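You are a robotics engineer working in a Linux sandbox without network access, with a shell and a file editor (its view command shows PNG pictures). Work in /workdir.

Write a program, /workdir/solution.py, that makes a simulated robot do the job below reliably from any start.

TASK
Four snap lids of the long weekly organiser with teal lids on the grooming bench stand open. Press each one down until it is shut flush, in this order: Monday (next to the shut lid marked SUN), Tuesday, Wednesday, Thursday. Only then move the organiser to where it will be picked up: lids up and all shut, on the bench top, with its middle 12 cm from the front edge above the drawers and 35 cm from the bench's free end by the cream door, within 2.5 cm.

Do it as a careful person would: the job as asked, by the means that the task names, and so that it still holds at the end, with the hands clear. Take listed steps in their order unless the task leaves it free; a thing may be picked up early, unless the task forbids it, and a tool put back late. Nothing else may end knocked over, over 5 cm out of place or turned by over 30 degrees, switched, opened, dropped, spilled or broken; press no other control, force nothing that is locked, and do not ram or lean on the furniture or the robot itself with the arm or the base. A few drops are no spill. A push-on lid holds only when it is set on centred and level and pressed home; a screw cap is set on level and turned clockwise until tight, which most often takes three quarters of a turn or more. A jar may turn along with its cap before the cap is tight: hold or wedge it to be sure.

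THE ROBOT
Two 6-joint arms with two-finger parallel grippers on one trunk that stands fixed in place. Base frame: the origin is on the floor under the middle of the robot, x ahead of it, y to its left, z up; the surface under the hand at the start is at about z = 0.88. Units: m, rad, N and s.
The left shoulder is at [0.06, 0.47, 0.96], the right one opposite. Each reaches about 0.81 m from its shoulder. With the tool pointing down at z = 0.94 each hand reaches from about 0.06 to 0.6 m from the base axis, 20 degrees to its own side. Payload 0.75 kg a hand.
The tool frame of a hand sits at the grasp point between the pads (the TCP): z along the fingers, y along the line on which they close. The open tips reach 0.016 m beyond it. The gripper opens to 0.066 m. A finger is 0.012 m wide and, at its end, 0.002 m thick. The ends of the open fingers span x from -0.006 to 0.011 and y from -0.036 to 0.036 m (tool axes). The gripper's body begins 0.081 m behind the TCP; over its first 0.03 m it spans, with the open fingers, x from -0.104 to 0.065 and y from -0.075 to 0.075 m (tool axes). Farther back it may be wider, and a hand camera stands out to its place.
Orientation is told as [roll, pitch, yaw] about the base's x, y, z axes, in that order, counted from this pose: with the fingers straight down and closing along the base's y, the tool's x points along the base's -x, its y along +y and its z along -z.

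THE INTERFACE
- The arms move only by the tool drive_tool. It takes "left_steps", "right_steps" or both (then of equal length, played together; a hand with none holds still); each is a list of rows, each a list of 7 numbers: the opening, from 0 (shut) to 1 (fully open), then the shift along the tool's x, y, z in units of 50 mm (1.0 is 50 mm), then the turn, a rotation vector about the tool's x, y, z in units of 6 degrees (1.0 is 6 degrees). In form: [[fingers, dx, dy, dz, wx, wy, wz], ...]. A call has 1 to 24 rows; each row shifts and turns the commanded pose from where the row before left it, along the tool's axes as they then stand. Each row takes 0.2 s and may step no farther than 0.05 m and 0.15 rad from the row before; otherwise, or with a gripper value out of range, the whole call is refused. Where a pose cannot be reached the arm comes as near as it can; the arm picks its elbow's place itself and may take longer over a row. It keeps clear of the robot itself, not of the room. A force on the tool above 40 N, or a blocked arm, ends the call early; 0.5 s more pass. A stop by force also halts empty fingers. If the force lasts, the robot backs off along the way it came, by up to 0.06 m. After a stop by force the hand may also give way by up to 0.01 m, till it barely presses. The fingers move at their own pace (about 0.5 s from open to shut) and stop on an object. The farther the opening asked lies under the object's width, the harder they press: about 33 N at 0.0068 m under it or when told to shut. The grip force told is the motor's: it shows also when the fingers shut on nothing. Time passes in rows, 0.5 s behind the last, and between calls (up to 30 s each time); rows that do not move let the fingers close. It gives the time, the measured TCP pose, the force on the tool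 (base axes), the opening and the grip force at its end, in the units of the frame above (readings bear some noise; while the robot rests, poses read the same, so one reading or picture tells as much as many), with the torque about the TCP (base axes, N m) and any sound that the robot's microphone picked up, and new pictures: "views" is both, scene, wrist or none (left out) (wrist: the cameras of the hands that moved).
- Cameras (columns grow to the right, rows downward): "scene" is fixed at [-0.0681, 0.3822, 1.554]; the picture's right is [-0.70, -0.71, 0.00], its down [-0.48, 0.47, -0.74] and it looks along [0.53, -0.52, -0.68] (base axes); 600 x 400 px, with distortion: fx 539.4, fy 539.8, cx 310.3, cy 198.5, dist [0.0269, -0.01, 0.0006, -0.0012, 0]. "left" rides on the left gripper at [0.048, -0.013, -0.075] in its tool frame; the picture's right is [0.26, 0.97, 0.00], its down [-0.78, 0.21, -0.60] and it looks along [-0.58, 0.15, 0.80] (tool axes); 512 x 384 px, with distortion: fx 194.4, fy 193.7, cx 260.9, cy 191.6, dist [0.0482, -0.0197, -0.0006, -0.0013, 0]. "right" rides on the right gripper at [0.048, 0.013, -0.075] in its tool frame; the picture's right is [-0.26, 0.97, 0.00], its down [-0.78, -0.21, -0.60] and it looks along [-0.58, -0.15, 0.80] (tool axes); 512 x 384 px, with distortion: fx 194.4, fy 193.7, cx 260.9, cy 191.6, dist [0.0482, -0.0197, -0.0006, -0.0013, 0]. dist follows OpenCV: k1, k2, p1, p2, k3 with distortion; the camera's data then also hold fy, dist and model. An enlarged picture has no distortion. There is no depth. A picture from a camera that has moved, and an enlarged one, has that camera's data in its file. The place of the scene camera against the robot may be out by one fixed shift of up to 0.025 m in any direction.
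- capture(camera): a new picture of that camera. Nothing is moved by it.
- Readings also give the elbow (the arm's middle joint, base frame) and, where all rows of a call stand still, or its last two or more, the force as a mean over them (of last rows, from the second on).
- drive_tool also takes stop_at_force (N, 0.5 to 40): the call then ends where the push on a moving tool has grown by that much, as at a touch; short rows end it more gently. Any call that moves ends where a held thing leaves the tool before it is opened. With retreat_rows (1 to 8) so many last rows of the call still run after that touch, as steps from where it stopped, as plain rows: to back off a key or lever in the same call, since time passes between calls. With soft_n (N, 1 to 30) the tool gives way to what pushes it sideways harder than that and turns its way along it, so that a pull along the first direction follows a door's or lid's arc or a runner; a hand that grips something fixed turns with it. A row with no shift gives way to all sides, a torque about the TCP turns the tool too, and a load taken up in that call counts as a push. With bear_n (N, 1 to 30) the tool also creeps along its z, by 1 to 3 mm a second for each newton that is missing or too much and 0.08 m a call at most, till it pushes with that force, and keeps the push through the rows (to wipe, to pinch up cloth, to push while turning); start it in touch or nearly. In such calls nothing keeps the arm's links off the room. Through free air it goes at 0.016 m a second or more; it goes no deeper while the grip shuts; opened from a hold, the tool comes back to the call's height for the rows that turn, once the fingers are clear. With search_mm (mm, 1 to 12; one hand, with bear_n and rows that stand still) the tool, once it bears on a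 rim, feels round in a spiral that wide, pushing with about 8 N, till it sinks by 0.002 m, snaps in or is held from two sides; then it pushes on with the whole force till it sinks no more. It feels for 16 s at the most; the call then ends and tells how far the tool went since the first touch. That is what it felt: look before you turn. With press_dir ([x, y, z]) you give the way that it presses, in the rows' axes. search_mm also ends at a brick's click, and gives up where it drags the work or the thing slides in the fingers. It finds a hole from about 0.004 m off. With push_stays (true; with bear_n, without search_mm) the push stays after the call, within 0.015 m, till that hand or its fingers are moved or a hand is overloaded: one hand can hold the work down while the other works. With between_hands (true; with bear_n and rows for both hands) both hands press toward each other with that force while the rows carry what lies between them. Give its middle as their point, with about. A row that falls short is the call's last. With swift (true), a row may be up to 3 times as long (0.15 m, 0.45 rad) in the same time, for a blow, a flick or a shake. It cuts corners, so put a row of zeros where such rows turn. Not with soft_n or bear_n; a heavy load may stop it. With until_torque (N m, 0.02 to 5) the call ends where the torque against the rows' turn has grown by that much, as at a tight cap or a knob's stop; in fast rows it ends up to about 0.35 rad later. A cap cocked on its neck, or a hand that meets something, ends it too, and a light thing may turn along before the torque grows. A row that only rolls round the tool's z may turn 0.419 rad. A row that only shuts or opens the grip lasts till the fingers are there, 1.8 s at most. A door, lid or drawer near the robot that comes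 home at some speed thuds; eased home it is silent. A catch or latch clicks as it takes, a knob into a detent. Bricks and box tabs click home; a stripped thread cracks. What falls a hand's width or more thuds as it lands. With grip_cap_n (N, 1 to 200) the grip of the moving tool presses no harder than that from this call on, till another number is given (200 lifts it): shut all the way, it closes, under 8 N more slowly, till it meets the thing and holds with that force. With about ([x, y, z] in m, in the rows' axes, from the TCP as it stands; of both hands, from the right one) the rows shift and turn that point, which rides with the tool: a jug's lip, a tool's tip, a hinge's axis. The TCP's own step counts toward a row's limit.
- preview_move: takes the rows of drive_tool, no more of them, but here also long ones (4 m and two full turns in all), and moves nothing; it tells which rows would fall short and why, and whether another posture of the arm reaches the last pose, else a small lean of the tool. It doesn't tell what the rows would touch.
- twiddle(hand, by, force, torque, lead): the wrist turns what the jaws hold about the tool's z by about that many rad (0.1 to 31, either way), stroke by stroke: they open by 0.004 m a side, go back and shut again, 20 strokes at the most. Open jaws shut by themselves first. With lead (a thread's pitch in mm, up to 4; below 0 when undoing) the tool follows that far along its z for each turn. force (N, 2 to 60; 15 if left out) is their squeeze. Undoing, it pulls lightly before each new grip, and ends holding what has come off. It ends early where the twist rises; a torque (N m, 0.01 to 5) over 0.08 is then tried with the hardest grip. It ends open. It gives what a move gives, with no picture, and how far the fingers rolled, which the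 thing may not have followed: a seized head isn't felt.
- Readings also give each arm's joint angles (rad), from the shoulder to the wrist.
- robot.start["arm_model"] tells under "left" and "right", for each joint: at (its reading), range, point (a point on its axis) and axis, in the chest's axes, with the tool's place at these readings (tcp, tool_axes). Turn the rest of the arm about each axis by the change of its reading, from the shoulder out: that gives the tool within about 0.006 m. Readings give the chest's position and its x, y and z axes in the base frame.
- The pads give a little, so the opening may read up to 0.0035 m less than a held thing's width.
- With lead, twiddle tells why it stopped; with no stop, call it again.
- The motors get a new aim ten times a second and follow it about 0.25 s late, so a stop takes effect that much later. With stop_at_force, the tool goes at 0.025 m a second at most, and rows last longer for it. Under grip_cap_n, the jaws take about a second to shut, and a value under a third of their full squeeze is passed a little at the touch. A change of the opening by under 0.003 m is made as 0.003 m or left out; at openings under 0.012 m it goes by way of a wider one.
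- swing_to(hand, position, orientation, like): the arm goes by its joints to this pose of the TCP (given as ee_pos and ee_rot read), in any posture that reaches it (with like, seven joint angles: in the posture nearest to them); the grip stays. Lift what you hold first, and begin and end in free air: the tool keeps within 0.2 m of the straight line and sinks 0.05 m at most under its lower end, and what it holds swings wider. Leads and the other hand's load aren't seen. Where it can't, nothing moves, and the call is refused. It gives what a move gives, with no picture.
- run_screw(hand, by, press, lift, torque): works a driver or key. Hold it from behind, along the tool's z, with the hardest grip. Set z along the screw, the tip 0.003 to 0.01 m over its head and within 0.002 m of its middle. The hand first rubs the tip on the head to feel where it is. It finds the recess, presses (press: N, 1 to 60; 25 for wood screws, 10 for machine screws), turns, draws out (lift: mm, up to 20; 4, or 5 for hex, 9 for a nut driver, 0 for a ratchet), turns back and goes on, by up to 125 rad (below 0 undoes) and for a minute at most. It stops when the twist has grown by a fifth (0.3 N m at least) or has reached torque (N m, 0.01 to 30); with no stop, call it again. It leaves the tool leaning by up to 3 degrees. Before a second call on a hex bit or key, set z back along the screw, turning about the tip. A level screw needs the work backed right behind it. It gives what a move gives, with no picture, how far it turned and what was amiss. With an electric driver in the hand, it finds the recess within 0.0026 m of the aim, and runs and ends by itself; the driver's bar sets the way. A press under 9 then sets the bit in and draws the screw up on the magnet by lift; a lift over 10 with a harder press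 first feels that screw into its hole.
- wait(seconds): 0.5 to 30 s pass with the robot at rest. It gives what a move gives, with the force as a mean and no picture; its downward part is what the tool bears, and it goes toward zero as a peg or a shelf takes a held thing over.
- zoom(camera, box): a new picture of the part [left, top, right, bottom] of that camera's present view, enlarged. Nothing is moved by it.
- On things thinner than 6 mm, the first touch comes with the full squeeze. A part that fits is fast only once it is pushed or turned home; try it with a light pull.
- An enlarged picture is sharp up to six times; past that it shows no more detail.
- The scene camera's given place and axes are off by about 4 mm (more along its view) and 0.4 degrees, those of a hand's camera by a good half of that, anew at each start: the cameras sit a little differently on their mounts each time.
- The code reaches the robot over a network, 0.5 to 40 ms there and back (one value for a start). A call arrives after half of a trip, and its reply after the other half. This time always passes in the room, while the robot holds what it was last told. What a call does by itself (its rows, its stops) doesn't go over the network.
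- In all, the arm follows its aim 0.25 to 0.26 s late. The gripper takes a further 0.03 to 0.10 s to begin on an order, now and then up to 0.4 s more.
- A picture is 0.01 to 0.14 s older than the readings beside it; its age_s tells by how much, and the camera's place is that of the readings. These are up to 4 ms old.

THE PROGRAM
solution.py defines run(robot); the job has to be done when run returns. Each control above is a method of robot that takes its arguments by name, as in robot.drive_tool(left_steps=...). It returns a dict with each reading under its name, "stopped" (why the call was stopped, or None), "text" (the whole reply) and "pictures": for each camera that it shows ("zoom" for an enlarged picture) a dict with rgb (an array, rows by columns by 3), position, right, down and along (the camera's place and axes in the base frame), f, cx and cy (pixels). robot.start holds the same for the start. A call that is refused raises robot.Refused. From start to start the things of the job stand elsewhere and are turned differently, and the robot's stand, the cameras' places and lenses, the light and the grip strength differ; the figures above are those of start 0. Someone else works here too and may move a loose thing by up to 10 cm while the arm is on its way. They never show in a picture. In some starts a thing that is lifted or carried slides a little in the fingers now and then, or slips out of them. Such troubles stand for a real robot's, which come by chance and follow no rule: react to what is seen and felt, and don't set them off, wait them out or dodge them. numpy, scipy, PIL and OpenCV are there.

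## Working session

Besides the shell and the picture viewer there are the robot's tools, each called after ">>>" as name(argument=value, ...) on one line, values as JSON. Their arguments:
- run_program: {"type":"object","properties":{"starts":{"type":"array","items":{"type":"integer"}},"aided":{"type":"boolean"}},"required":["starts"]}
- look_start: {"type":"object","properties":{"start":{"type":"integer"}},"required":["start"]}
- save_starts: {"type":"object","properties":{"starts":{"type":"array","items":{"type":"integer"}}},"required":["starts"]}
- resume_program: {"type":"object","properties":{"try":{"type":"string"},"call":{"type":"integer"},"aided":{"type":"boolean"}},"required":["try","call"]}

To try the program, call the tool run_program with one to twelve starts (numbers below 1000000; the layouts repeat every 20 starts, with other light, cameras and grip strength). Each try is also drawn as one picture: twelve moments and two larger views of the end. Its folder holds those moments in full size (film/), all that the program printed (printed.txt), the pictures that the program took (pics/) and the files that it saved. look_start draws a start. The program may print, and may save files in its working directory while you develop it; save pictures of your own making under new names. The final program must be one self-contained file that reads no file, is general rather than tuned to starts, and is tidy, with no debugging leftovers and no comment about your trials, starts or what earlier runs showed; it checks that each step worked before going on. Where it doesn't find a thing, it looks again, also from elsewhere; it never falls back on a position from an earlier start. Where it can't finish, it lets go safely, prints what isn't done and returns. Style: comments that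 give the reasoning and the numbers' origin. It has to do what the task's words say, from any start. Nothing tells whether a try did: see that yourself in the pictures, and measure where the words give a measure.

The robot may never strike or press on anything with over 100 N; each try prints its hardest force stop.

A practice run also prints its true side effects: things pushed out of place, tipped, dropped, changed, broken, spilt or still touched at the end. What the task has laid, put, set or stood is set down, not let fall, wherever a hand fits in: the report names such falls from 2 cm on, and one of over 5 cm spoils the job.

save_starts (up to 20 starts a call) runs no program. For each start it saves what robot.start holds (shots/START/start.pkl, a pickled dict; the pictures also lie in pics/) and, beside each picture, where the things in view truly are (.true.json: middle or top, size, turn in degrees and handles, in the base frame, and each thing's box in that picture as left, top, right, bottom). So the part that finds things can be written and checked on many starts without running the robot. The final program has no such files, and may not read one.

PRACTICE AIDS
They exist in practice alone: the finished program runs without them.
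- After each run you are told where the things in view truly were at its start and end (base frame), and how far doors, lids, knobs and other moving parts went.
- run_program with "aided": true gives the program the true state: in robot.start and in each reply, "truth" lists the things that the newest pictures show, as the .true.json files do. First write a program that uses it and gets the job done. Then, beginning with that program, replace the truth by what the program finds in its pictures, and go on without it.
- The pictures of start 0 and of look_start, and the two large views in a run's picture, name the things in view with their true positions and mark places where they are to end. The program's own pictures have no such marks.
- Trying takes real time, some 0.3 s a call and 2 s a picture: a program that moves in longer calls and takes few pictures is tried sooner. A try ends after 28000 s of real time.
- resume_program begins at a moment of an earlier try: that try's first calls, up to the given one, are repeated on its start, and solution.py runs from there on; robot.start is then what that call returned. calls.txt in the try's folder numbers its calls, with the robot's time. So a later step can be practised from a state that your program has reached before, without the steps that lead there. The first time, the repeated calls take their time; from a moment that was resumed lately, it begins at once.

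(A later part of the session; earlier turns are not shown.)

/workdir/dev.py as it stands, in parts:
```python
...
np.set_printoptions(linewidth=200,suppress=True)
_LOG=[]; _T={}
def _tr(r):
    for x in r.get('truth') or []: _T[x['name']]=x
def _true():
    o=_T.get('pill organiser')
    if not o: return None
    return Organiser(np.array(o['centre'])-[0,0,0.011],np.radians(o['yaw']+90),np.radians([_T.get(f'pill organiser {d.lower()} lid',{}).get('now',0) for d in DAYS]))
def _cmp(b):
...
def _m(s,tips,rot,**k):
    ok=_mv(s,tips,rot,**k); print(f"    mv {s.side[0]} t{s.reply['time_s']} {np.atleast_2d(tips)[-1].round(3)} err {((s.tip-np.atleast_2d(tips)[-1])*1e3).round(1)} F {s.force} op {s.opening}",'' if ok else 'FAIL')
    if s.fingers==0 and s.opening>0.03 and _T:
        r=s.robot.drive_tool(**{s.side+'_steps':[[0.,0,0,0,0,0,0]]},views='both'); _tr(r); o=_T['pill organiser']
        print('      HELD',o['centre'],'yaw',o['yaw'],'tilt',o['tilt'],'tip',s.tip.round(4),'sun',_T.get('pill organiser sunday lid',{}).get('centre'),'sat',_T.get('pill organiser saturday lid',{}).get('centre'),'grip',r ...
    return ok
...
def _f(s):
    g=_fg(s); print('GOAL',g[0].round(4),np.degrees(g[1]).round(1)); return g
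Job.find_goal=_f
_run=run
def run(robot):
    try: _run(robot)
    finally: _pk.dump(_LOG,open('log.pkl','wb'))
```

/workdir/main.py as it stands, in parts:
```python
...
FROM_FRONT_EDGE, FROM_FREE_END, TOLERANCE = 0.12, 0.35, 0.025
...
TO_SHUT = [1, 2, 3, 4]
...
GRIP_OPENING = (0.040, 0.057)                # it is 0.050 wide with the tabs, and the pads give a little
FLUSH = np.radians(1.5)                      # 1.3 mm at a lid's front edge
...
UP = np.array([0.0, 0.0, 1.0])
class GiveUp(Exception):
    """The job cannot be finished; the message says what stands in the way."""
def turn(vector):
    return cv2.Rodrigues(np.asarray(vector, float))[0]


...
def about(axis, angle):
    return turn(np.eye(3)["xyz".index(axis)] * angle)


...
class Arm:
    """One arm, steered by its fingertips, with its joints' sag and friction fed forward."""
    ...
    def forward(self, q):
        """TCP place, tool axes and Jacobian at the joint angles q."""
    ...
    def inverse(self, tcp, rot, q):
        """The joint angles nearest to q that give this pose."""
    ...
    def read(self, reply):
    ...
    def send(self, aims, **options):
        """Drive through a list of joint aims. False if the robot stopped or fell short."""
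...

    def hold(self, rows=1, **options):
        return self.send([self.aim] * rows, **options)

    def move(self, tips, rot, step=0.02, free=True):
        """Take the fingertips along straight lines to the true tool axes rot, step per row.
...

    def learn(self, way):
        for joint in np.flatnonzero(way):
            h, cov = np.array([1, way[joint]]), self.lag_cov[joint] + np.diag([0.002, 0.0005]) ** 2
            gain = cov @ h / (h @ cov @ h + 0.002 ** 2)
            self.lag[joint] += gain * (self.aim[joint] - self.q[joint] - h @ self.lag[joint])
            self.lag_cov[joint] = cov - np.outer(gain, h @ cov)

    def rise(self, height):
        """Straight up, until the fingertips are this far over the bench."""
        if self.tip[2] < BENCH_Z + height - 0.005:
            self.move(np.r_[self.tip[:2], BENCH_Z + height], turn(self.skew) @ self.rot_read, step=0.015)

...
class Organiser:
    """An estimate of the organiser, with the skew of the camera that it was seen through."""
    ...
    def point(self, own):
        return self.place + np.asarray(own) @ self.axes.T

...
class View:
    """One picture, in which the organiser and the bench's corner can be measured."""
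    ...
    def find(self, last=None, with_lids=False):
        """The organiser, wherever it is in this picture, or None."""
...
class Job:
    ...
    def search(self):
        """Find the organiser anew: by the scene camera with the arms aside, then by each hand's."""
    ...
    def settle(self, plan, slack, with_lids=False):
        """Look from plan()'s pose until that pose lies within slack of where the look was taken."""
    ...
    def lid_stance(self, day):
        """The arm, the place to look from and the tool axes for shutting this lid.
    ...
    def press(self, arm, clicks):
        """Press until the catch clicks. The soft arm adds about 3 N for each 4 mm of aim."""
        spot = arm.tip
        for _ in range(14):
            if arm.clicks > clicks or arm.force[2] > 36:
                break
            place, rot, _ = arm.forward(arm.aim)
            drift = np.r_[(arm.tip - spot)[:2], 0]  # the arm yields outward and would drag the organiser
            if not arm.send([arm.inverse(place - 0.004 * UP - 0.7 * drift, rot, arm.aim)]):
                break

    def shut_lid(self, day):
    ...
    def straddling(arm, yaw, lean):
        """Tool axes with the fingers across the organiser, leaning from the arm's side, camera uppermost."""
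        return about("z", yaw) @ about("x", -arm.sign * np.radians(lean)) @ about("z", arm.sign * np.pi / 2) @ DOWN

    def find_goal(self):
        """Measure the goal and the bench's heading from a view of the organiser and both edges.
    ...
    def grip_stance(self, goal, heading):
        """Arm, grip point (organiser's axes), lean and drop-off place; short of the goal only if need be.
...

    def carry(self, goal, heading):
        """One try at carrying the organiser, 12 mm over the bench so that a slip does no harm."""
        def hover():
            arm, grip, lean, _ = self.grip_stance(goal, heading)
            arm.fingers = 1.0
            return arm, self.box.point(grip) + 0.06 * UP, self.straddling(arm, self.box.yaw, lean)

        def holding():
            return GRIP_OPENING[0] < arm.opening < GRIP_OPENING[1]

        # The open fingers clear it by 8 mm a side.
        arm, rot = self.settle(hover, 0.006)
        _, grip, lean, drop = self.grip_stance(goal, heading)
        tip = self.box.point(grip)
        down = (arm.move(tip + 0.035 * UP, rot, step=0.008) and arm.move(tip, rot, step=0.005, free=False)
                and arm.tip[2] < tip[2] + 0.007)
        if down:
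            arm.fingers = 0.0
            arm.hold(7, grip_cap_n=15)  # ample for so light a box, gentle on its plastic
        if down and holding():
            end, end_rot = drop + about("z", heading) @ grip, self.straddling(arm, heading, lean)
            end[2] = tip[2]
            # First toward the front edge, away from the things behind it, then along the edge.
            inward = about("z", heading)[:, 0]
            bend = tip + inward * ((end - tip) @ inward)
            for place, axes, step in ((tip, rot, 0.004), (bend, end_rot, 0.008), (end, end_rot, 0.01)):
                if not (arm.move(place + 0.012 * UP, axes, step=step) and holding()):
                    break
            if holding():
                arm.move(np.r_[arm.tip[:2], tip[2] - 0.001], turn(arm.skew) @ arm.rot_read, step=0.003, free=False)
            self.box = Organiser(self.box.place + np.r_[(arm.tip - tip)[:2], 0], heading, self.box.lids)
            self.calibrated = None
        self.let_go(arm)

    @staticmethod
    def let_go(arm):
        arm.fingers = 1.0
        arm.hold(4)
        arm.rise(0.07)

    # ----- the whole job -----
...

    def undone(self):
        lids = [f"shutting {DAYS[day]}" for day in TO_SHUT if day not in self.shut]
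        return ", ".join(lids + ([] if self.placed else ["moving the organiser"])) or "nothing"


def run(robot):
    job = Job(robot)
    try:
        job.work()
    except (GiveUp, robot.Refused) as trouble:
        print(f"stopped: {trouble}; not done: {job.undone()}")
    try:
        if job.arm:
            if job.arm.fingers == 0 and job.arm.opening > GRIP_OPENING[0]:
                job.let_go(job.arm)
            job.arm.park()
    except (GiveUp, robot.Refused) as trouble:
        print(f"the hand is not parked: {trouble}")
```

```bash
cd /workdir && python - <<'E'
s=open('main.py').read()
s=s.replace('''    def learn(self, way):''','''    def nudge(self, shift):
        """Shift the aim only; against something solid this adds about 3 N for each 4 mm."""
        place, rot, _ = self.forward(self.aim)
        return self.send([self.inverse(place + shift, rot, self.aim)])

    def learn(self, way):''')
s=s.replace('''        """Press until the catch clicks. The soft arm adds about 3 N for each 4 mm of aim."""''','''        """Press ever harder until the catch clicks, short of the 40 N that stop the arm."""''')
s=s.replace('''            place, rot, _ = arm.forward(arm.aim)
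            drift = np.r_[(arm.tip - spot)[:2], 0]  # the arm yields outward and would drag the organiser
            if not arm.send([arm.inverse(place - 0.004 * UP - 0.7 * drift, rot, arm.aim)]):
                break
''','''            drift = np.r_[(arm.tip - spot)[:2], 0]  # the arm yields outward and would drag the organiser
            if not arm.nudge(-0.004 * UP - 0.7 * drift):
                break
''')
a=s.index('    def carry(self'); b=s.index('    def undone(self')
s=s[:a]+'''    def carry(self, goal, heading):
        """One try at carrying the organiser, only 10 mm over the bench so that a slip does no harm."""
        def hover():
            arm, grip, lean, _ = self.grip_stance(goal, heading)
            arm.fingers = 1.0
            return arm, self.box.point(grip) + 0.06 * UP, self.straddling(arm, self.box.yaw, lean)

        surveyed = self.box.place
        arm, rot = self.settle(hover, 0.006)  # the open fingers clear it by 8 mm a side
        if np.linalg.norm((self.box.place - surveyed)[:2]) < 0.015:
            goal = goal + self.box.place - surveyed  # it hasn't moved: the readings' error has changed
        _, grip, lean, drop = self.grip_stance(goal, heading)
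        tip = self.box.point(grip)
        if (arm.move(tip + 0.035 * UP, rot, step=0.008) and arm.move(tip, rot, step=0.005, free=False)
                and arm.tip[2] < tip[2] + 0.007):
            arm.fingers = 0.0
            arm.hold(7, grip_cap_n=15)  # ample for so light a box, gentle on its plastic
        if arm.holding():
            end, end_rot = np.r_[(drop + about("z", heading) @ grip)[:2], tip[2]], self.straddling(arm, heading, lean)
            # First toward the front edge, away from the things behind it, then along the edge.
            inward = about("z", heading)[:, 0]
            bend = tip + inward * ((end - tip) @ inward)
            for place, axes, step in ((tip, rot, 0.004), (bend, end_rot, 0.008), (end, end_rot, 0.01)):
                if not (arm.move(place + 0.01 * UP, axes, step=step) and arm.holding()):
                    break
            self.box = Organiser(self.box.place + np.r_[(arm.tip - tip)[:2], 0], heading, self.box.lids)
            self.calibrated = None
            if arm.holding():
                self.set_down(arm, tip[2])
        self.let_go(arm)

    @staticmethod
    def set_down(arm, level):
        """Lower it to the level where it was taken, or until the hand sinks no more: it may have slid."""
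        arm.move(np.r_[arm.tip[:2], level + 0.002], turn(arm.skew) @ arm.rot_read, step=0.003, free=False)
        for _ in range(4):
            height = arm.tip[2]
            if height > level + 0.008 or not arm.nudge(-0.003 * UP) or arm.tip[2] > height - 0.001:
                break

    @staticmethod
    def let_go(arm):
        arm.fingers = 1.0
        arm.hold(4)
        arm.rise(0.07)

    # ----- the whole job -----

    def check_lids(self):
        """Seen from the front, a lid that is not flush shows as a step in the row."""
        self.settle(lambda: self.lid_stance(3), 0.03, with_lids=True)
        for day in np.flatnonzero(self.box.lids > FLUSH):
            self.shut.discard(day)
            self.shut_lid(day)

    def work(self):
        self.box = View(self.robot.start["pictures"]["scene"]).find()
        if not self.box:
            self.search()
        for day in TO_SHUT:
            self.shut_lid(day)
        for _ in range(7):
            # Organiser and goal are measured in one picture, so the arm's error drops out.
            goal, heading = self.find_goal()
            miss = np.linalg.norm((self.box.place - goal)[:2])
            self.placed = miss < TOLERANCE / 2  # the other half is for the error of measuring
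            if self.placed:
                print(f"the organiser stands {1000 * miss:.0f} mm from its place, all lids shut")
                return
            self.carry(goal, heading)
            self.check_lids()
        raise GiveUp("the organiser does not come to stand at its place")

'''+s[b:]
s=s.replace('''    def hold(self, rows=1''','''    def holding(self):
        return self.fingers == 0 and GRIP_OPENING[0] < self.opening < GRIP_OPENING[1]

    def hold(self, rows=1''')
s=s.replace("if job.arm.fingers == 0 and job.arm.opening > GRIP_OPENING[0]:","if job.arm.holding():")
open('main.py','w').write(s)

d=open('dev.py').read()
d=d.replace("_LOG=[]; _T={}","""_LOG=[]; _T={}
import builtins as _b
_F=open('dev.txt','w')
def print(*a):
    _b.print(*a,file=_F,flush=True)
    if not str(a[0]).startswith((' ','LOOK','GOAL')) and 'is shut' not in a[0]: _b.print(*a)
""")
d=d.replace("if s.fingers==0 and s.opening>0.03 and _T:","if s.holding() and s.tip[2]<0.93 and _T:").replace("""r=s.robot.drive_tool(**{s.side+'_steps':[[0.,0,0,0,0,0,0]]},views='both')""","r=s.robot.capture(camera=s.side)").replace(",'grip',r[s.side+'_grasp_force'])",")")
d=d.replace("print('GOAL',g[0].round(4),np.degrees(g[1]).round(1))","print('GOAL',g[0].round(4),np.degrees(g[1]).round(1),'rel',((g[0]-s.box.place)*1e3).round(1)[:2])")
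d=d.replace("_run=run","""_ng=Arm.nudge
def _n(s,sh):
    ok=_ng(s,sh); print('      nudge',s.tip.round(4),s.force); return ok
Arm.nudge=_n
_run=run""")
d=d.replace("finally: _pk.dump(_LOG,open('log.pkl','wb'))","""finally:
        if _T:
            _tr(robot.capture(camera='scene')); t=_true(); print(' END',t.place.round(3),np.degrees(t.yaw).round(),np.degrees(t.lids).round(1))
        _pk.dump([(a,{k:v for k,v in r.items() if k!='pictures'},c) for a,r,c in _LOG],open('log.pkl','wb'))""")
open('dev.py','w').write(d)
E
cat > summ.py <<'E'
import sys,re,glob,numpy as np
T={0:(.58,-.13),1:(.63,-.18),2:(.58,-.18),3:(.58,-.23),4:(.58,-.18),5:(.58,-.18),6:(.63,-.23),7:(.63,-.18),8:(.58,-.23),9:(.58,-.28),10:(.63,-.23),11:(.63,-.28),12:(.58,-.23),13:(.58,-.23),14:(.58,-.18),15:(.58,-.13),16:(.63,-.28),17:(.58,-.18),18:(.58,-.28),19:(.58,-.18)}
def vec(s): return np.array([float(x) for x in s.split()])
for d in sorted(glob.glob('runs/%s_start*'%sys.argv[1]),key=lambda d:int(d.split('start')[1])):
    n=int(d.split('start')[1]); g=np.array(T[n%20])+[-.21,.03]
    L=open(d+'/dev.txt').read().split('\n')
    true=None; out=[]; pr=[]; moved=[]
    for l in L:
        m=re.search(r'TRUE \[(.*?)\] (\S+)',l)
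        if m:
            t=vec(m[1])
            if true is not None and np.linalg.norm(t-true)>0.02: moved.append(((t-true)[:2]*1e3).round().tolist()+[m[2]])
            true=t
        m=re.match(r'GOAL .* rel \[(.*?)\]',l)
        if m and true is not None: out.append((vec(m[1])-(g-true[:2])*1e3).round().tolist())
        m=re.search(r'PRESS steps (\d+) F \[(.*?)\].*click (\w+)',l)
        if m: pr.append(f"{m[1]}/{vec(m[2])[2]:.0f}{'' if m[3]=='True' else 'X'}")
        m=re.match(r' END \[(.*?)\](.*)',l)
        if m: end=((vec(m[1])[:2]-g)*1e3).round(),m[2]
    print(n,'end',end[0],end[1][:6],'surveyerr',out,'press',pr,'moved',moved,'FAIL',sum('FAIL' in l for l in L),'SEARCH',sum('SEARCHED' in l for l in L),'looks',sum(l.startswith('LOOK') for l in L))
    for l in L:
        if l.strip().startswith('!') and "None ['heard: click']" not in l: print('     ',l.strip()[:220])
E
cat main.py dev.py > solution.py; python -c "import ast;ast.parse(open('solution.py').read())"
```

```text
(no output)
```

>>> run_program(starts=[2,3,4,5,7,10,11,12], aided=true)

```text
start 2: the program ran to its end; ended at 139 s after 98 calls; force stops 0; side effects: none; picture: runs/011_start2/film.png
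truly, at the start (base frame, m): pill organiser monday lid middle [0.432, 0.034, 0.928], turned to 75.0 degrees (shut 0.0, open 120.0); pill organiser tuesday lid middle [0.432, 0.002, 0.928], turned to 75.0 degrees (shut 0.0, open 120.0); pill organiser wednesday lid middle [0.432, -0.03, 0.928], turned to 75.0 degrees (shut 0.0, open 120.0); pill organiser thursday lid middle [0.432, -0.062, 0.928], turned to 75.0 degrees (shut 0.0, open 120.0); pill organiser middle [0.415, -0.03, 0.891], turned -90.0 degrees; pill organiser friday lid middle [0.412, -0.094, 0.904], turned to -0.0 degrees (shut 0.0, open 120.0); pill organiser saturday lid middle [0.412, -0.126, 0.904], turned to -0.0 degrees (shut 0.0, open 120.0); pill organiser sunday lid middle [0.412, 0.066, 0.904], turned to -0.0 degrees (shut 0.0, open 120.0); toothbrush head middle [0.616, -0.077, 1.073], turned -90.0 degrees; electric toothbrush button middle [0.603, -0.077, 0.978], slid to -0.0 (shut 0.0, open 0.003); battery tester test button middle [0.556, -0.202, 0.899], slid to -0.0 (shut 0.0, open 0.003); night guard middle [0.555, 0.009, 0.886], turned -160.0 degrees; electric toothbrush middle [0.62, -0.077, 0.966], turned -90.0 degrees; battery tester middle [0.58, -0.18, 0.894], turned -90.0 degrees; dental drawer middle [0.445, -0.105, 0.752], slid to 0.0 (shut 0.0, open 0.39); white aa cell middle [0.55, -0.282, 0.887], turned -175.0 degrees
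truly, at the end (base frame, m): pill organiser monday lid middle [0.366, -0.085, 0.904], turned to -0.0 degrees (shut 0.0, open 120.0); pill organiser tuesday lid middle [0.367, -0.117, 0.904], turned to -0.0 degrees (shut 0.0, open 120.0); pill organiser wednesday lid middle [0.367, -0.149, 0.904], turned to -0.0 degrees (shut 0.0, open 120.0); pill organiser thursday lid middle [0.368, -0.181, 0.904], turned to -0.0 degrees (shut 0.0, open 120.0); pill organiser middle [0.37, -0.149, 0.891], turned -89.0 degrees; pink wax tablet middle [0.55, -0.54, 0.886], turned 180.0 degrees; yellow wax tablet middle [0.55, -0.49, 0.886], turned 180.0 degrees; yellow wax tablet middle [0.55, -0.59, 0.886], turned 180.0 degrees; pill organiser saturday lid middle [0.369, -0.245, 0.904], turned to -0.0 degrees (shut 0.0, open 120.0); gel pot cap middle [0.54, -0.7, 0.898], turned -90.0 degrees; pill organiser friday lid middle [0.368, -0.213, 0.904], turned to -0.0 degrees (shut 0.0, open 120.0); red gel pot middle [0.54, -0.7, 0.89], turned -90.0 degrees; green aa cell middle [0.55, -0.36, 0.887], turned 176.0 degrees; white aa cell middle [0.55, -0.334, 0.887], turned 179.0 degrees; green aa cell middle [0.55, -0.308, 0.887], turned -178.0 degrees; wax warmer dial middle [0.648, -0.522, 0.916], turned to 0.0 degrees (shut 0.0, open 180.0)
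truly, parts that move: pill organiser monday lid turns from 0 (shut) to 120 (open) degrees: 75 at the start, -0 to 75 on the way, -0 at the end; pill organiser tuesday lid turns from 0 (shut) to 120 (open) degrees: 75 at the start, 0 to 75 on the way, -0 at the end; pill organiser wednesday lid turns from 0 (shut) to 120 (open) degrees: 75 at the start, -0 to 75 on the way, -0 at the end; pill organiser thursday lid turns from 0 (shut) to 120 (open) degrees: 75 at the start, -0 to 75 on the way, -0 at the end; pill organiser friday lid turns from 0 (shut) to 120 (open) degrees: -0 at the start, -0 to -0 on the way, -0 at the end; pill organiser saturday lid turns from 0 (shut) to 120 (open) degrees: -0 at the start, -0 to -0 on the way, -0 at the end; pill organiser sunday lid turns from 0 (shut) to 120 (open) degrees: -0 at the start, -0 to -0 on the way, -0 at the end; electric toothbrush button slides from 0 (shut) to 3 (open) mm: -0 at the start, -0 to -0 on the way, -0 at the end
the organiser stands 3 mm from its place, all lids shut

start 3: the program ran to its end; ended at 120 s after 88 calls; force stops 0; side effects: none; picture: runs/011_start3/film.png
truly, at the start (base frame, m): pill organiser monday lid middle [0.432, -0.066, 0.928], turned to 75.0 degrees (shut 0.0, open 120.0); pill organiser tuesday lid middle [0.432, -0.098, 0.928], turned to 75.0 degrees (shut 0.0, open 120.0); pill organiser wednesday lid middle [0.432, -0.13, 0.928], turned to 75.0 degrees (shut 0.0, open 120.0); pill organiser thursday lid middle [0.432, -0.162, 0.928], turned to 75.0 degrees (shut 0.0, open 120.0); pill organiser middle [0.415, -0.13, 0.891], turned -90.0 degrees; pill organiser sunday lid middle [0.412, -0.034, 0.904], turned to -0.0 degrees (shut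 0.0, open 120.0); pill organiser saturday lid middle [0.412, -0.226, 0.904], turned to -0.0 degrees (shut 0.0, open 120.0); pill organiser friday lid middle [0.412, -0.194, 0.904], turned to -0.0 degrees (shut 0.0, open 120.0); toothbrush head middle [0.616, -0.132, 1.073], turned -90.0 degrees; battery tester test button middle [0.556, -0.252, 0.899], slid to -0.0 (shut 0.0, open 0.003); night guard middle [0.555, -0.046, 0.886], turned -160.0 degrees; white aa cell middle [0.55, -0.332, 0.887], turned -175.0 degrees; green aa cell middle [0.55, -0.358, 0.887], turned -178.0 degrees; electric toothbrush button middle [0.603, -0.132, 0.978], slid to -0.0 (shut 0.0, open 0.003); white aa cell middle [0.55, -0.384, 0.887], turned 179.0 degrees; battery tester middle [0.58, -0.23, 0.894], turned -90.0 degrees
truly, at the end (base frame, m): pill organiser monday lid middle [0.359, -0.133, 0.904], turned to -0.0 degrees (shut 0.0, open 120.0); pill organiser tuesday lid middle [0.359, -0.165, 0.904], turned to -0.0 degrees (shut 0.0, open 120.0); pill organiser wednesday lid middle [0.359, -0.197, 0.904], turned to -0.0 degrees (shut 0.0, open 120.0); pill organiser thursday lid middle [0.358, -0.229, 0.904], turned to -0.0 degrees (shut 0.0, open 120.0); pill organiser middle [0.362, -0.197, 0.891], turned -91.0 degrees; pill organiser saturday lid middle [0.358, -0.293, 0.904], turned to -0.0 degrees (shut 0.0, open 120.0); pill organiser friday lid middle [0.358, -0.261, 0.904], turned to -0.0 degrees (shut 0.0, open 120.0); yellow wax tablet middle [0.55, -0.54, 0.886], turned 180.0 degrees; pink wax tablet middle [0.55, -0.59, 0.886], turned 180.0 degrees; green aa cell middle [0.55, -0.41, 0.887], turned 176.0 degrees; yellow wax tablet middle [0.55, -0.64, 0.886],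 turned 180.0 degrees; white aa cell middle [0.55, -0.384, 0.887], turned 179.0 degrees; green aa cell middle [0.55, -0.358, 0.887], turned -178.0 degrees; white aa cell middle [0.55, -0.332, 0.887], turned -175.0 degrees; gel pot cap middle [0.54, -0.75, 0.898], turned -90.0 degrees; red gel pot middle [0.54, -0.75, 0.89], turned -90.0 degrees
truly, parts that move: pill organiser monday lid turns from 0 (shut) to 120 (open) degrees: 75 at the start, -0 to 75 on the way, -0 at the end; pill organiser tuesday lid turns from 0 (shut) to 120 (open) degrees: 75 at the start, -0 to 75 on the way, -0 at the end; pill organiser wednesday lid turns from 0 (shut) to 120 (open) degrees: 75 at the start, -0 to 75 on the way, -0 at the end; pill organiser thursday lid turns from 0 (shut) to 120 (open) degrees: 75 at the start, -0 to 75 on the way, -0 at the end; pill organiser sunday lid turns from 0 (shut) to 120 (open) degrees: -0 at the start, -0 to -0 on the way, -0 at the end; pill organiser saturday lid turns from 0 (shut) to 120 (open) degrees: -0 at the start, -0 to -0 on the way, -0 at the end; pill organiser friday lid turns from 0 (shut) to 120 (open) degrees: -0 at the start, -0 to -0 on the way, -0 at the end; battery tester test button slides from 0 (shut) to 3 (open) mm: -0 at the start, -0 to -0 on the way, -0 at the end
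the organiser stands 7 mm from its place, all lids shut

start 4: the program ran to its end; ended at 311 s after 224 calls; force stops 0; side effects: none; picture: runs/011_start4/film.png
truly, at the start (base frame, m): pill organiser monday lid middle [0.428, 0.033, 0.928], turned to 75.0 degrees (shut 0.0, open 120.0); pill organiser tuesday lid middle [0.428, 0.001, 0.928], turned to 75.0 degrees (shut 0.0, open 120.0); pill organiser wednesday lid middle [0.428, -0.031, 0.928], turned to 75.0 degrees (shut 0.0, open 120.0); pill organiser thursday lid middle [0.428, -0.063, 0.928], turned to 75.0 degrees (shut 0.0, open 120.0); pill organiser middle [0.411, -0.031, 0.891], turned -90.0 degrees; pill organiser sunday lid middle [0.408, 0.065, 0.904], turned to -0.0 degrees (shut 0.0, open 120.0); pill organiser saturday lid middle [0.408, -0.127, 0.904], turned to -0.0 degrees (shut 0.0, open 120.0); pill organiser friday lid middle [0.408, -0.095, 0.904], turned to -0.0 degrees (shut 0.0, open 120.0); battery tester test button middle [0.556, -0.202, 0.899], slid to -0.0 (shut 0.0, open 0.003); night guard middle [0.555, 0.018, 0.886], turned -160.0 degrees; white aa cell middle [0.55, -0.282, 0.887], turned -175.0 degrees; electric toothbrush button middle [0.603, -0.068, 0.978], slid to -0.0 (shut 0.0, open 0.003); battery tester middle [0.58, -0.18, 0.894], turned -90.0 degrees; toothbrush head middle [0.616, -0.068, 1.073], turned -90.0 degrees; green aa cell middle [0.55, -0.308, 0.887], turned -178.0 degrees; tester bay spring middle [0.604, -0.155, 0.904], slid to -0.0 (shut 0.0, open 0.003)
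truly, at the end (base frame, m): pill organiser monday lid middle [0.371, -0.079, 0.904], turned to -0.0 degrees (shut 0.0, open 120.0); pill organiser tuesday lid middle [0.371, -0.111, 0.904], turned to -0.0 degrees (shut 0.0, open 120.0); pill organiser wednesday lid middle [0.372, -0.143, 0.904], turned to -0.0 degrees (shut 0.0, open 120.0); pill organiser thursday lid middle [0.372, -0.175, 0.904], turned to -0.0 degrees (shut 0.0, open 120.0); pill organiser middle [0.375, -0.143, 0.891], turned -90.0 degrees; yellow wax tablet middle [0.55, -0.49, 0.886], turned -180.0 degrees; pink wax tablet middle [0.55, -0.54, 0.886], turned -180.0 degrees; yellow wax tablet middle [0.55, -0.59, 0.886], turned -180.0 degrees; pill organiser saturday lid middle [0.372, -0.239, 0.904], turned to -0.0 degrees (shut 0.0, open 120.0); gel pot cap middle [0.54, -0.7, 0.898], turned -90.0 degrees; green aa cell middle [0.55, -0.36, 0.887], turned 176.0 degrees; pill organiser friday lid middle [0.372, -0.207, 0.904], turned to -0.0 degrees (shut 0.0, open 120.0); red gel pot middle [0.54, -0.7, 0.89], turned -90.0 degrees; white aa cell middle [0.55, -0.334, 0.887], turned 179.0 degrees; green aa cell middle [0.55, -0.308, 0.887], turned -178.0 degrees; wax warmer dial middle [0.648, -0.522, 0.916], turned to 0.0 degrees (shut 0.0, open 180.0)
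truly, parts that move: pill organiser monday lid turns from 0 (shut) to 120 (open) degrees: 75 at the start, -0 to 75 on the way, -0 at the end; pill organiser tuesday lid turns from 0 (shut) to 120 (open) degrees: 75 at the start, -0 to 75 on the way, -0 at the end; pill organiser wednesday lid turns from 0 (shut) to 120 (open) degrees: 75 at the start, 0 to 75 on the way, -0 at the end; pill organiser thursday lid turns from 0 (shut) to 120 (open) degrees: 75 at the start, 0 to 75 on the way, -0 at the end; pill organiser sunday lid turns from 0 (shut) to 120 (open) degrees: -0 at the start, -0 to -0 on the way, -0 at the end; pill organiser saturday lid turns from 0 (shut) to 120 (open) degrees: -0 at the start, -0 to -0 on the way, -0 at the end; pill organiser friday lid turns from 0 (shut) to 120 (open) degrees: -0 at the start, -0 to -0 on the way, -0 at the end; battery tester test button slides from 0 (shut) to 3 (open) mm: -0 at the start, -0 to -0 on the way, -0 at the end
the organiser stands 6 mm from its place, all lids shut

start 5: the program ran to its end; ended at 131 s after 94 calls; force stops 0; side effects: none; picture: runs/011_start5/film.png
truly, at the start (base frame, m): pill organiser monday lid middle [0.441, 0.049, 0.928], turned to 75.0 degrees (shut 0.0, open 120.0); pill organiser tuesday lid middle [0.441, 0.017, 0.928], turned to 75.0 degrees (shut 0.0, open 120.0); pill organiser wednesday lid middle [0.441, -0.015, 0.928], turned to 75.0 degrees (shut 0.0, open 120.0); pill organiser thursday lid middle [0.441, -0.047, 0.928], turned to 75.0 degrees (shut 0.0, open 120.0); pill organiser middle [0.424, -0.015, 0.891], turned -90.0 degrees; pill organiser sunday lid middle [0.421, 0.081, 0.904], turned to -0.0 degrees (shut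 0.0, open 120.0); pill organiser saturday lid middle [0.421, -0.111, 0.904], turned to -0.0 degrees (shut 0.0, open 120.0); pill organiser friday lid middle [0.421, -0.079, 0.904], turned to -0.0 degrees (shut 0.0, open 120.0); night guard middle [0.555, 0.006, 0.886], turned -160.0 degrees; electric toothbrush button middle [0.603, -0.08, 0.978], slid to -0.0 (shut 0.0, open 0.003); battery tester test button middle [0.556, -0.202, 0.899], slid to -0.0 (shut 0.0, open 0.003); toothbrush head middle [0.616, -0.08, 1.073], turned -90.0 degrees; dental drawer middle [0.445, -0.105, 0.752], slid to 0.0 (shut 0.0, open 0.39); battery tester middle [0.58, -0.18, 0.894], turned -90.0 degrees; electric toothbrush middle [0.62, -0.08, 0.966], turned -90.0 degrees; tester bay spring middle [0.604, -0.155, 0.904], slid to -0.0 (shut 0.0, open 0.003)
truly, at the end (base frame, m): pill organiser monday lid middle [0.37, -0.082, 0.904], turned to -0.0 degrees (shut 0.0, open 120.0); pill organiser tuesday lid middle [0.37, -0.114, 0.904], turned to -0.0 degrees (shut 0.0, open 120.0); pill organiser wednesday lid middle [0.37, -0.146, 0.904], turned to -0.0 degrees (shut 0.0, open 120.0); pill organiser thursday lid middle [0.37, -0.178, 0.904], turned to -0.0 degrees (shut 0.0, open 120.0); pill organiser middle [0.373, -0.146, 0.891], turned -90.0 degrees; pink wax tablet middle [0.55, -0.54, 0.886], turned 180.0 degrees; yellow wax tablet middle [0.55, -0.49, 0.886], turned 180.0 degrees; yellow wax tablet middle [0.55, -0.59, 0.886], turned 180.0 degrees; pill organiser saturday lid middle [0.369, -0.242, 0.904], turned to -0.0 degrees (shut 0.0, open 120.0); gel pot cap middle [0.54, -0.7, 0.898], turned -90.0 degrees; red gel pot middle [0.54, -0.7, 0.89], turned -90.0 degrees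; green aa cell middle [0.55, -0.36, 0.887], turned 176.0 degrees; pill organiser friday lid middle [0.369, -0.21, 0.904], turned to -0.0 degrees (shut 0.0, open 120.0); white aa cell middle [0.55, -0.334, 0.887], turned 179.0 degrees; green aa cell middle [0.55, -0.308, 0.887], turned -178.0 degrees; wax warmer dial middle [0.648, -0.522, 0.916], turned to 0.0 degrees (shut 0.0, open 180.0)
truly, parts that move: pill organiser monday lid turns from 0 (shut) to 120 (open) degrees: 75 at the start, -0 to 75 on the way, -0 at the end; pill organiser tuesday lid turns from 0 (shut) to 120 (open) degrees: 75 at the start, -0 to 75 on the way, -0 at the end; pill organiser wednesday lid turns from 0 (shut) to 120 (open) degrees: 75 at the start, -0 to 75 on the way, -0 at the end; pill organiser thursday lid turns from 0 (shut) to 120 (open) degrees: 75 at the start, -0 to 75 on the way, -0 at the end; pill organiser sunday lid turns from 0 (shut) to 120 (open) degrees: -0 at the start, -0 to -0 on the way, -0 at the end; pill organiser saturday lid turns from 0 (shut) to 120 (open) degrees: -0 at the start, -0 to -0 on the way, -0 at the end; pill organiser friday lid turns from 0 (shut) to 120 (open) degrees: -0 at the start, -0 to -0 on the way, -0 at the end; electric toothbrush button slides from 0 (shut) to 3 (open) mm: -0 at the start, -0 to -0 on the way, -0 at the end
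the organiser stands 6 mm from its place, all lids shut

start 7: the program ran to its end; ended at 172 s after 132 calls; force stops 0; side effects: none; picture: runs/011_start7/film.png
truly, at the start (base frame, m): pill organiser monday lid middle [0.479, 0.079, 0.928], turned to 75.0 degrees (shut 0.0, open 120.0); pill organiser tuesday lid middle [0.479, 0.047, 0.928], turned to 75.0 degrees (shut 0.0, open 120.0); pill organiser wednesday lid middle [0.479, 0.015, 0.928], turned to 75.0 degrees (shut 0.0, open 120.0); pill organiser thursday lid middle [0.479, -0.017, 0.928], turned to 75.0 degrees (shut 0.0, open 120.0); pill organiser middle [0.462, 0.015, 0.891], turned -90.0 degrees; pill organiser sunday lid middle [0.459, 0.111, 0.904], turned to -0.0 degrees (shut 0.0, open 120.0); pill organiser saturday lid middle [0.459, -0.081, 0.904], turned to -0.0 degrees (shut 0.0, open 120.0); pill organiser friday lid middle [0.459, -0.049, 0.904], turned to -0.0 degrees (shut 0.0, open 120.0); night guard middle [0.605, -0.008, 0.886], turned -160.0 degrees; toothbrush head middle [0.666, -0.094, 1.073], turned -90.0 degrees; electric toothbrush button middle [0.653, -0.094, 0.978], slid to -0.0 (shut 0.0, open 0.003); battery tester test button middle [0.606, -0.202, 0.899], slid to -0.0 (shut 0.0, open 0.003); dental drawer middle [0.495, -0.105, 0.752], slid to 0.0 (shut 0.0, open 0.39); electric toothbrush middle [0.67, -0.094, 0.966], turned -90.0 degrees; battery tester middle [0.63, -0.18, 0.894], turned -90.0 degrees; tester bay spring middle [0.654, -0.155, 0.904], slid to -0.0 (shut 0.0, open 0.003)
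truly, at the end (base frame, m): pill organiser monday lid middle [0.415, -0.079, 0.904], turned to -0.0 degrees (shut 0.0, open 120.0); pill organiser tuesday lid middle [0.415, -0.111, 0.904], turned to -0.0 degrees (shut 0.0, open 120.0); pill organiser wednesday lid middle [0.416, -0.143, 0.904], turned to -0.0 degrees (shut 0.0, open 120.0); pill organiser thursday lid middle [0.416, -0.175, 0.904], turned to -0.0 degrees (shut 0.0, open 120.0); pill organiser middle [0.419, -0.143, 0.891], turned -89.0 degrees; pill organiser saturday lid middle [0.418, -0.239, 0.904], turned to -0.0 degrees (shut 0.0, open 120.0); pink wax tablet middle [0.6, -0.54, 0.886], turned 180.0 degrees; yellow wax tablet middle [0.6, -0.49, 0.886], turned 180.0 degrees; yellow wax tablet middle [0.6, -0.59, 0.886], turned 180.0 degrees; pill organiser friday lid middle [0.417, -0.207, 0.904], turned to -0.0 degrees (shut 0.0, open 120.0); gel pot cap middle [0.59, -0.7, 0.898], turned -90.0 degrees; red gel pot middle [0.59, -0.7, 0.89], turned -90.0 degrees; green aa cell middle [0.6, -0.36, 0.887], turned 176.0 degrees; white aa cell middle [0.6, -0.334, 0.887], turned 179.0 degrees; green aa cell middle [0.6, -0.308, 0.887], turned -178.0 degrees; nails drawer middle [0.495, -0.713, 0.752], slid to 0.0 (shut 0.0, open 0.39)
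truly, parts that move: pill organiser monday lid turns from 0 (shut) to 120 (open) degrees: 75 at the start, -0 to 75 on the way, -0 at the end; pill organiser tuesday lid turns from 0 (shut) to 120 (open) degrees: 75 at the start, -0 to 75 on the way, -0 at the end; pill organiser wednesday lid turns from 0 (shut) to 120 (open) degrees: 75 at the start, -0 to 75 on the way, -0 at the end; pill organiser thursday lid turns from 0 (shut) to 120 (open) degrees: 75 at the start, -0 to 75 on the way, -0 at the end; pill organiser sunday lid turns from 0 (shut) to 120 (open) degrees: -0 at the start, -0 to -0 on the way, -0 at the end; pill organiser saturday lid turns from 0 (shut) to 120 (open) degrees: -0 at the start, -0 to -0 on the way, -0 at the end; pill organiser friday lid turns from 0 (shut) to 120 (open) degrees: -0 at the start, -0 to -0 on the way, -0 at the end; electric toothbrush button slides from 0 (shut) to 3 (open) mm: -0 at the start, -0 to -0 on the way, -0 at the end
the organiser stands 3 mm from its place, all lids shut

start 10: the program ran to its end; ended at 157 s after 116 calls; force stops 0; side effects: none; picture: runs/011_start10/film.png
truly, at the start (base frame, m): pill organiser monday lid middle [0.471, -0.044, 0.928], turned to 75.0 degrees (shut 0.0, open 120.0); pill organiser tuesday lid middle [0.471, -0.076, 0.928], turned to 75.0 degrees (shut 0.0, open 120.0); pill organiser wednesday lid middle [0.471, -0.108, 0.928], turned to 75.0 degrees (shut 0.0, open 120.0); pill organiser thursday lid middle [0.471, -0.14, 0.928], turned to 75.0 degrees (shut 0.0, open 120.0); pill organiser middle [0.454, -0.108, 0.891], turned -90.0 degrees; pill organiser sunday lid middle [0.451, -0.012, 0.904], turned to -0.0 degrees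 (shut 0.0, open 120.0); pill organiser saturday lid middle [0.451, -0.204, 0.904], turned to -0.0 degrees (shut 0.0, open 120.0); pill organiser friday lid middle [0.451, -0.172, 0.904], turned to -0.0 degrees (shut 0.0, open 120.0); toothbrush head middle [0.666, -0.156, 1.073], turned -90.0 degrees; electric toothbrush button middle [0.653, -0.156, 0.978], slid to -0.0 (shut 0.0, open 0.003); battery tester test button middle [0.606, -0.252, 0.899], slid to -0.0 (shut 0.0, open 0.003); night guard middle [0.605, -0.07, 0.886], turned -160.0 degrees; white aa cell middle [0.6, -0.332, 0.887], turned -175.0 degrees; battery tester middle [0.63, -0.23, 0.894], turned -90.0 degrees; electric toothbrush middle [0.67, -0.156, 0.966], turned -90.0 degrees; green aa cell middle [0.6, -0.358, 0.887], turned -178.0 degrees
truly, at the end (base frame, m): pill organiser monday lid middle [0.416, -0.127, 0.904], turned to -0.0 degrees (shut 0.0, open 120.0); pill organiser tuesday lid middle [0.417, -0.159, 0.904], turned to -0.0 degrees (shut 0.0, open 120.0); pill organiser wednesday lid middle [0.417, -0.191, 0.904], turned to -0.0 degrees (shut 0.0, open 120.0); pill organiser thursday lid middle [0.418, -0.223, 0.904], turned to -0.0 degrees (shut 0.0, open 120.0); pill organiser middle [0.42, -0.19, 0.891], turned -89.0 degrees; pill organiser saturday lid middle [0.419, -0.286, 0.904], turned to -0.0 degrees (shut 0.0, open 120.0); pill organiser friday lid middle [0.418, -0.254, 0.904], turned to -0.0 degrees (shut 0.0, open 120.0); yellow wax tablet middle [0.6, -0.54, 0.886], turned -180.0 degrees; pink wax tablet middle [0.6, -0.59, 0.886], turned -180.0 degrees; green aa cell middle [0.6, -0.41, 0.887], turned 176.0 degrees; white aa cell middle [0.6, -0.384, 0.887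], turned 179.0 degrees; yellow wax tablet middle [0.6, -0.64, 0.886], turned -180.0 degrees; green aa cell middle [0.6, -0.358, 0.887], turned -178.0 degrees; white aa cell middle [0.6, -0.332, 0.887], turned -175.0 degrees; gel pot cap middle [0.59, -0.75, 0.898], turned -90.0 degrees; red gel pot middle [0.59, -0.75, 0.89], turned -90.0 degrees
truly, parts that move: pill organiser monday lid turns from 0 (shut) to 120 (open) degrees: 75 at the start, -0 to 75 on the way, -0 at the end; pill organiser tuesday lid turns from 0 (shut) to 120 (open) degrees: 75 at the start, 0 to 75 on the way, -0 at the end; pill organiser wednesday lid turns from 0 (shut) to 120 (open) degrees: 75 at the start, -0 to 75 on the way, -0 at the end; pill organiser thursday lid turns from 0 (shut) to 120 (open) degrees: 75 at the start, -0 to 75 on the way, -0 at the end; pill organiser sunday lid turns from 0 (shut) to 120 (open) degrees: -0 at the start, -0 to -0 on the way, -0 at the end; pill organiser saturday lid turns from 0 (shut) to 120 (open) degrees: -0 at the start, -0 to -0 on the way, -0 at the end; pill organiser friday lid turns from 0 (shut) to 120 (open) degrees: -0 at the start, -0 to -0 on the way, -0 at the end; electric toothbrush button slides from 0 (shut) to 3 (open) mm: -0 at the start, -0 to -0 on the way, -0 at the end
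the organiser stands 3 mm from its place, all lids shut

start 11: the program ran to its end; ended at 115 s after 88 calls; force stops 0; side effects: none; picture: runs/011_start11/film.png
truly, at the start (base frame, m): pill organiser monday lid middle [0.46, -0.083, 0.928], turned to 75.0 degrees (shut 0.0, open 120.0); pill organiser tuesday lid middle [0.46, -0.115, 0.928], turned to 75.0 degrees (shut 0.0, open 120.0); pill organiser wednesday lid middle [0.46, -0.147, 0.928], turned to 75.0 degrees (shut 0.0, open 120.0); pill organiser thursday lid middle [0.46, -0.179, 0.928], turned to 75.0 degrees (shut 0.0, open 120.0); pill organiser middle [0.443, -0.147, 0.891], turned -90.0 degrees; pill organiser saturday lid middle [0.44, -0.243, 0.904], turned to -0.0 degrees (shut 0.0, open 120.0); pill organiser friday lid middle [0.44, -0.211, 0.904], turned to -0.0 degrees (shut 0.0, open 120.0); pill organiser sunday lid middle [0.44, -0.051, 0.904], turned to -0.0 degrees (shut 0.0, open 120.0); toothbrush head middle [0.666, -0.19, 1.073], turned -90.0 degrees; battery tester test button middle [0.606, -0.302, 0.899], slid to -0.0 (shut 0.0, open 0.003); electric toothbrush button middle [0.653, -0.19, 0.978], slid to -0.0 (shut 0.0, open 0.003); white aa cell middle [0.6, -0.382, 0.887], turned -175.0 degrees; green aa cell middle [0.6, -0.408, 0.887], turned -178.0 degrees; white aa cell middle [0.6, -0.434, 0.887], turned 179.0 degrees; battery tester middle [0.63, -0.28, 0.894], turned -90.0 degrees
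truly, at the end (base frame, m): pill organiser monday lid middle [0.416, -0.183, 0.904], turned to -0.0 degrees (shut 0.0, open 120.0); pill organiser tuesday lid middle [0.416, -0.215, 0.904], turned to -0.0 degrees (shut 0.0, open 120.0); pill organiser wednesday lid middle [0.416, -0.247, 0.904], turned to -0.0 degrees (shut 0.0, open 120.0); pill organiser thursday lid middle [0.416, -0.279, 0.904], turned to -0.0 degrees (shut 0.0, open 120.0); pill organiser middle [0.419, -0.247, 0.891], turned -90.0 degrees; pill organiser saturday lid middle [0.416, -0.343, 0.904], turned to -0.0 degrees (shut 0.0, open 120.0); pill organiser friday lid middle [0.416, -0.311, 0.904], turned to -0.0 degrees (shut 0.0, open 120.0); green aa cell middle [0.6, -0.46, 0.887], turned 176.0 degrees; yellow wax tablet middle [0.6, -0.59, 0.886], turned 180.0 degrees; white aa cell middle [0.6, -0.434, 0.887], turned 179.0 degrees; green aa cell middle [0.6, -0.408, 0.887], turned -178.0 degrees; pink wax tablet middle [0.6, -0.64, 0.886], turned 180.0 degrees; white aa cell middle [0.6, -0.382, 0.887], turned -175.0 degrees; yellow wax tablet middle [0.6, -0.69, 0.886], turned 180.0 degrees; pill organiser sunday lid middle [0.416, -0.151, 0.904], turned to -0.0 degrees (shut 0.0, open 120.0); battery tester test button middle [0.606, -0.302, 0.899], slid to -0.0 (shut 0.0, open 0.003)
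truly, parts that move: pill organiser monday lid turns from 0 (shut) to 120 (open) degrees: 75 at the start, -0 to 75 on the way, -0 at the end; pill organiser tuesday lid turns from 0 (shut) to 120 (open) degrees: 75 at the start, -0 to 75 on the way, -0 at the end; pill organiser wednesday lid turns from 0 (shut) to 120 (open) degrees: 75 at the start, 0 to 75 on the way, -0 at the end; pill organiser thursday lid turns from 0 (shut) to 120 (open) degrees: 75 at the start, -0 to 75 on the way, -0 at the end; pill organiser saturday lid turns from 0 (shut) to 120 (open) degrees: -0 at the start, -0 to -0 on the way, -0 at the end; pill organiser friday lid turns from 0 (shut) to 120 (open) degrees: -0 at the start, -0 to -0 on the way, -0 at the end; pill organiser sunday lid turns from 0 (shut) to 120 (open) degrees: -0 at the start, -0 to -0 on the way, -0 at the end; battery tester test button slides from 0 (shut) to 3 (open) mm: -0 at the start, -0 to -0 on the way, -0 at the end
the organiser stands 3 mm from its place, all lids shut

start 12: the program ran to its end; ended at 120 s after 93 calls; force stops 0; side effects: none; picture: runs/011_start12/film.png
truly, at the start (base frame, m): pill organiser monday lid middle [0.444, -0.015, 0.928], turned to 75.0 degrees (shut 0.0, open 120.0); pill organiser tuesday lid middle [0.444, -0.047, 0.928], turned to 75.0 degrees (shut 0.0, open 120.0); pill organiser wednesday lid middle [0.444, -0.079, 0.928], turned to 75.0 degrees (shut 0.0, open 120.0); pill organiser thursday lid middle [0.444, -0.111, 0.928], turned to 75.0 degrees (shut 0.0, open 120.0); pill organiser middle [0.427, -0.079, 0.891], turned -90.0 degrees; pill organiser saturday lid middle [0.424, -0.175, 0.904], turned to -0.0 degrees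 (shut 0.0, open 120.0); pill organiser friday lid middle [0.424, -0.143, 0.904], turned to -0.0 degrees (shut 0.0, open 120.0); pill organiser sunday lid middle [0.424, 0.017, 0.904], turned to -0.0 degrees (shut 0.0, open 120.0); battery tester test button middle [0.556, -0.252, 0.899], slid to -0.0 (shut 0.0, open 0.003); electric toothbrush button middle [0.603, -0.108, 0.978], slid to -0.0 (shut 0.0, open 0.003); toothbrush head middle [0.616, -0.108, 1.073], turned -90.0 degrees; battery tester middle [0.58, -0.23, 0.894], turned -90.0 degrees; night guard middle [0.555, -0.022, 0.886], turned -160.0 degrees; electric toothbrush middle [0.62, -0.108, 0.966], turned -90.0 degrees; dental drawer middle [0.445, -0.154, 0.752], slid to 0.0 (shut 0.0, open 0.39); white aa cell middle [0.55, -0.332, 0.887], turned -175.0 degrees
truly, at the end (base frame, m): pill organiser monday lid middle [0.368, -0.132, 0.904], turned to -0.0 degrees (shut 0.0, open 120.0); pill organiser tuesday lid middle [0.367, -0.164, 0.904], turned to -0.0 degrees (shut 0.0, open 120.0); pill organiser wednesday lid middle [0.367, -0.196, 0.904], turned to -0.0 degrees (shut 0.0, open 120.0); pill organiser thursday lid middle [0.366, -0.228, 0.904], turned to -0.0 degrees (shut 0.0, open 120.0); pill organiser middle [0.37, -0.196, 0.891], turned -91.0 degrees; pill organiser saturday lid middle [0.365, -0.292, 0.904], turned to -0.0 degrees (shut 0.0, open 120.0); pill organiser friday lid middle [0.366, -0.26, 0.904], turned to -0.0 degrees (shut 0.0, open 120.0); yellow wax tablet middle [0.55, -0.54, 0.886], turned -180.0 degrees; pink wax tablet middle [0.55, -0.59, 0.886], turned -180.0 degrees; green aa cell middle [0.55, -0.41, 0.887], turned 176.0 degrees; yellow wax tablet middle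 [0.55, -0.64, 0.886], turned -180.0 degrees; gel pot cap middle [0.54, -0.75, 0.898], turned -90.0 degrees; red gel pot middle [0.54, -0.75, 0.89], turned -90.0 degrees; wax warmer dial middle [0.648, -0.572, 0.916], turned to 0.0 degrees (shut 0.0, open 180.0); nails drawer middle [0.445, -0.763, 0.752], slid to 0.0 (shut 0.0, open 0.39)
truly, parts that move: pill organiser monday lid turns from 0 (shut) to 120 (open) degrees: 75 at the start, -0 to 75 on the way, -0 at the end; pill organiser tuesday lid turns from 0 (shut) to 120 (open) degrees: 75 at the start, -0 to 75 on the way, -0 at the end; pill organiser wednesday lid turns from 0 (shut) to 120 (open) degrees: 75 at the start, 0 to 75 on the way, -0 at the end; pill organiser thursday lid turns from 0 (shut) to 120 (open) degrees: 75 at the start, -0 to 75 on the way, -0 at the end; pill organiser saturday lid turns from 0 (shut) to 120 (open) degrees: -0 at the start, -0 to -0 on the way, -0 at the end; pill organiser friday lid turns from 0 (shut) to 120 (open) degrees: -0 at the start, -0 to -0 on the way, -0 at the end; pill organiser sunday lid turns from 0 (shut) to 120 (open) degrees: -0 at the start, -0 to -0 on the way, -0 at the end; battery tester test button slides from 0 (shut) to 3 (open) mm: -0 at the start, -0 to -0 on the way, -0 at the end
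the organiser stands 9 mm from its place, all lids shut
```

```bash
cd /workdir && python summ.py 011
```

```text
2 end [0. 1.]  1.0 [ surveyerr [[3.0, 1.0], [2.0, 3.0]] press ['9/18', '2/15', '4/10', '2/19'] moved [[-49.0, -115.0, '1']] FAIL 0 SEARCH 0 looks 13
3 end [-8.  3.]  -1.0  surveyerr [[-7.0, 4.0], [-2.0, 7.0]] press ['5/26', '2/17', '2/18', '2/22'] moved [[-53.0, -71.0, '-1']] FAIL 0 SEARCH 0 looks 13
4 end [5. 7.]  0.0 [ surveyerr [[-30.0, 3.0], [-6.0, 8.0], [-70.0, 7.0], [-7.0, 5.0], [-71.0, 8.0], [-2.0, 6.0], [3.0, 1.0]] press ['0/15', '4/20', '2/16', '2/13'] moved [[-66.0, -110.0, '-3'], [23.0, 3.0, '0'], [-84.0, 0.0, '-11'], [83.0, -3.0, '-1'], [-82.0, 0.0, '-11'], [91.0, 1.0, '0']] FAIL 0 SEARCH 0 looks 33
5 end [3. 4.]  0.0 [ surveyerr [[1.0, 2.0], [1.0, -2.0]] press ['2/20', '0/12', '4/19', '7/17'] moved [[-52.0, -124.0, '0']] FAIL 0 SEARCH 0 looks 13
7 end [-1.  7.]  1.0 [ surveyerr [[8.0, -3.0], [1.0, 5.0], [1.0, 5.0]] press ['10/21', '8/25', '3/12', '6/18'] moved [[-26.0, -161.0, '0']] FAIL 0 SEARCH 0 looks 18
10 end [-0. 10.]  1.0 [ surveyerr [[-63.0, 6.0], [-1.0, 8.0], [-2.0, 8.0]] press ['1/12', '2/15', '3/20', '2/19'] moved [[-101.0, -88.0, '-4'], [65.0, 5.0, '1']] FAIL 0 SEARCH 0 looks 18
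11 end [-1.  3.]  0.0 [ surveyerr [[-0.0, 2.0], [1.0, 1.0]] press ['6/14', '1/13', '2/16', '4/24'] moved [[-27.0, -103.0, '0']] FAIL 0 SEARCH 0 looks 12
12 end [0. 4.]  -1.0  surveyerr [[-3.0, 3.0], [-4.0, 12.0]] press ['5/8', '4/21', '3/17', '3/16'] moved [[-63.0, -121.0, '-1']] FAIL 0 SEARCH 0 looks 14
```

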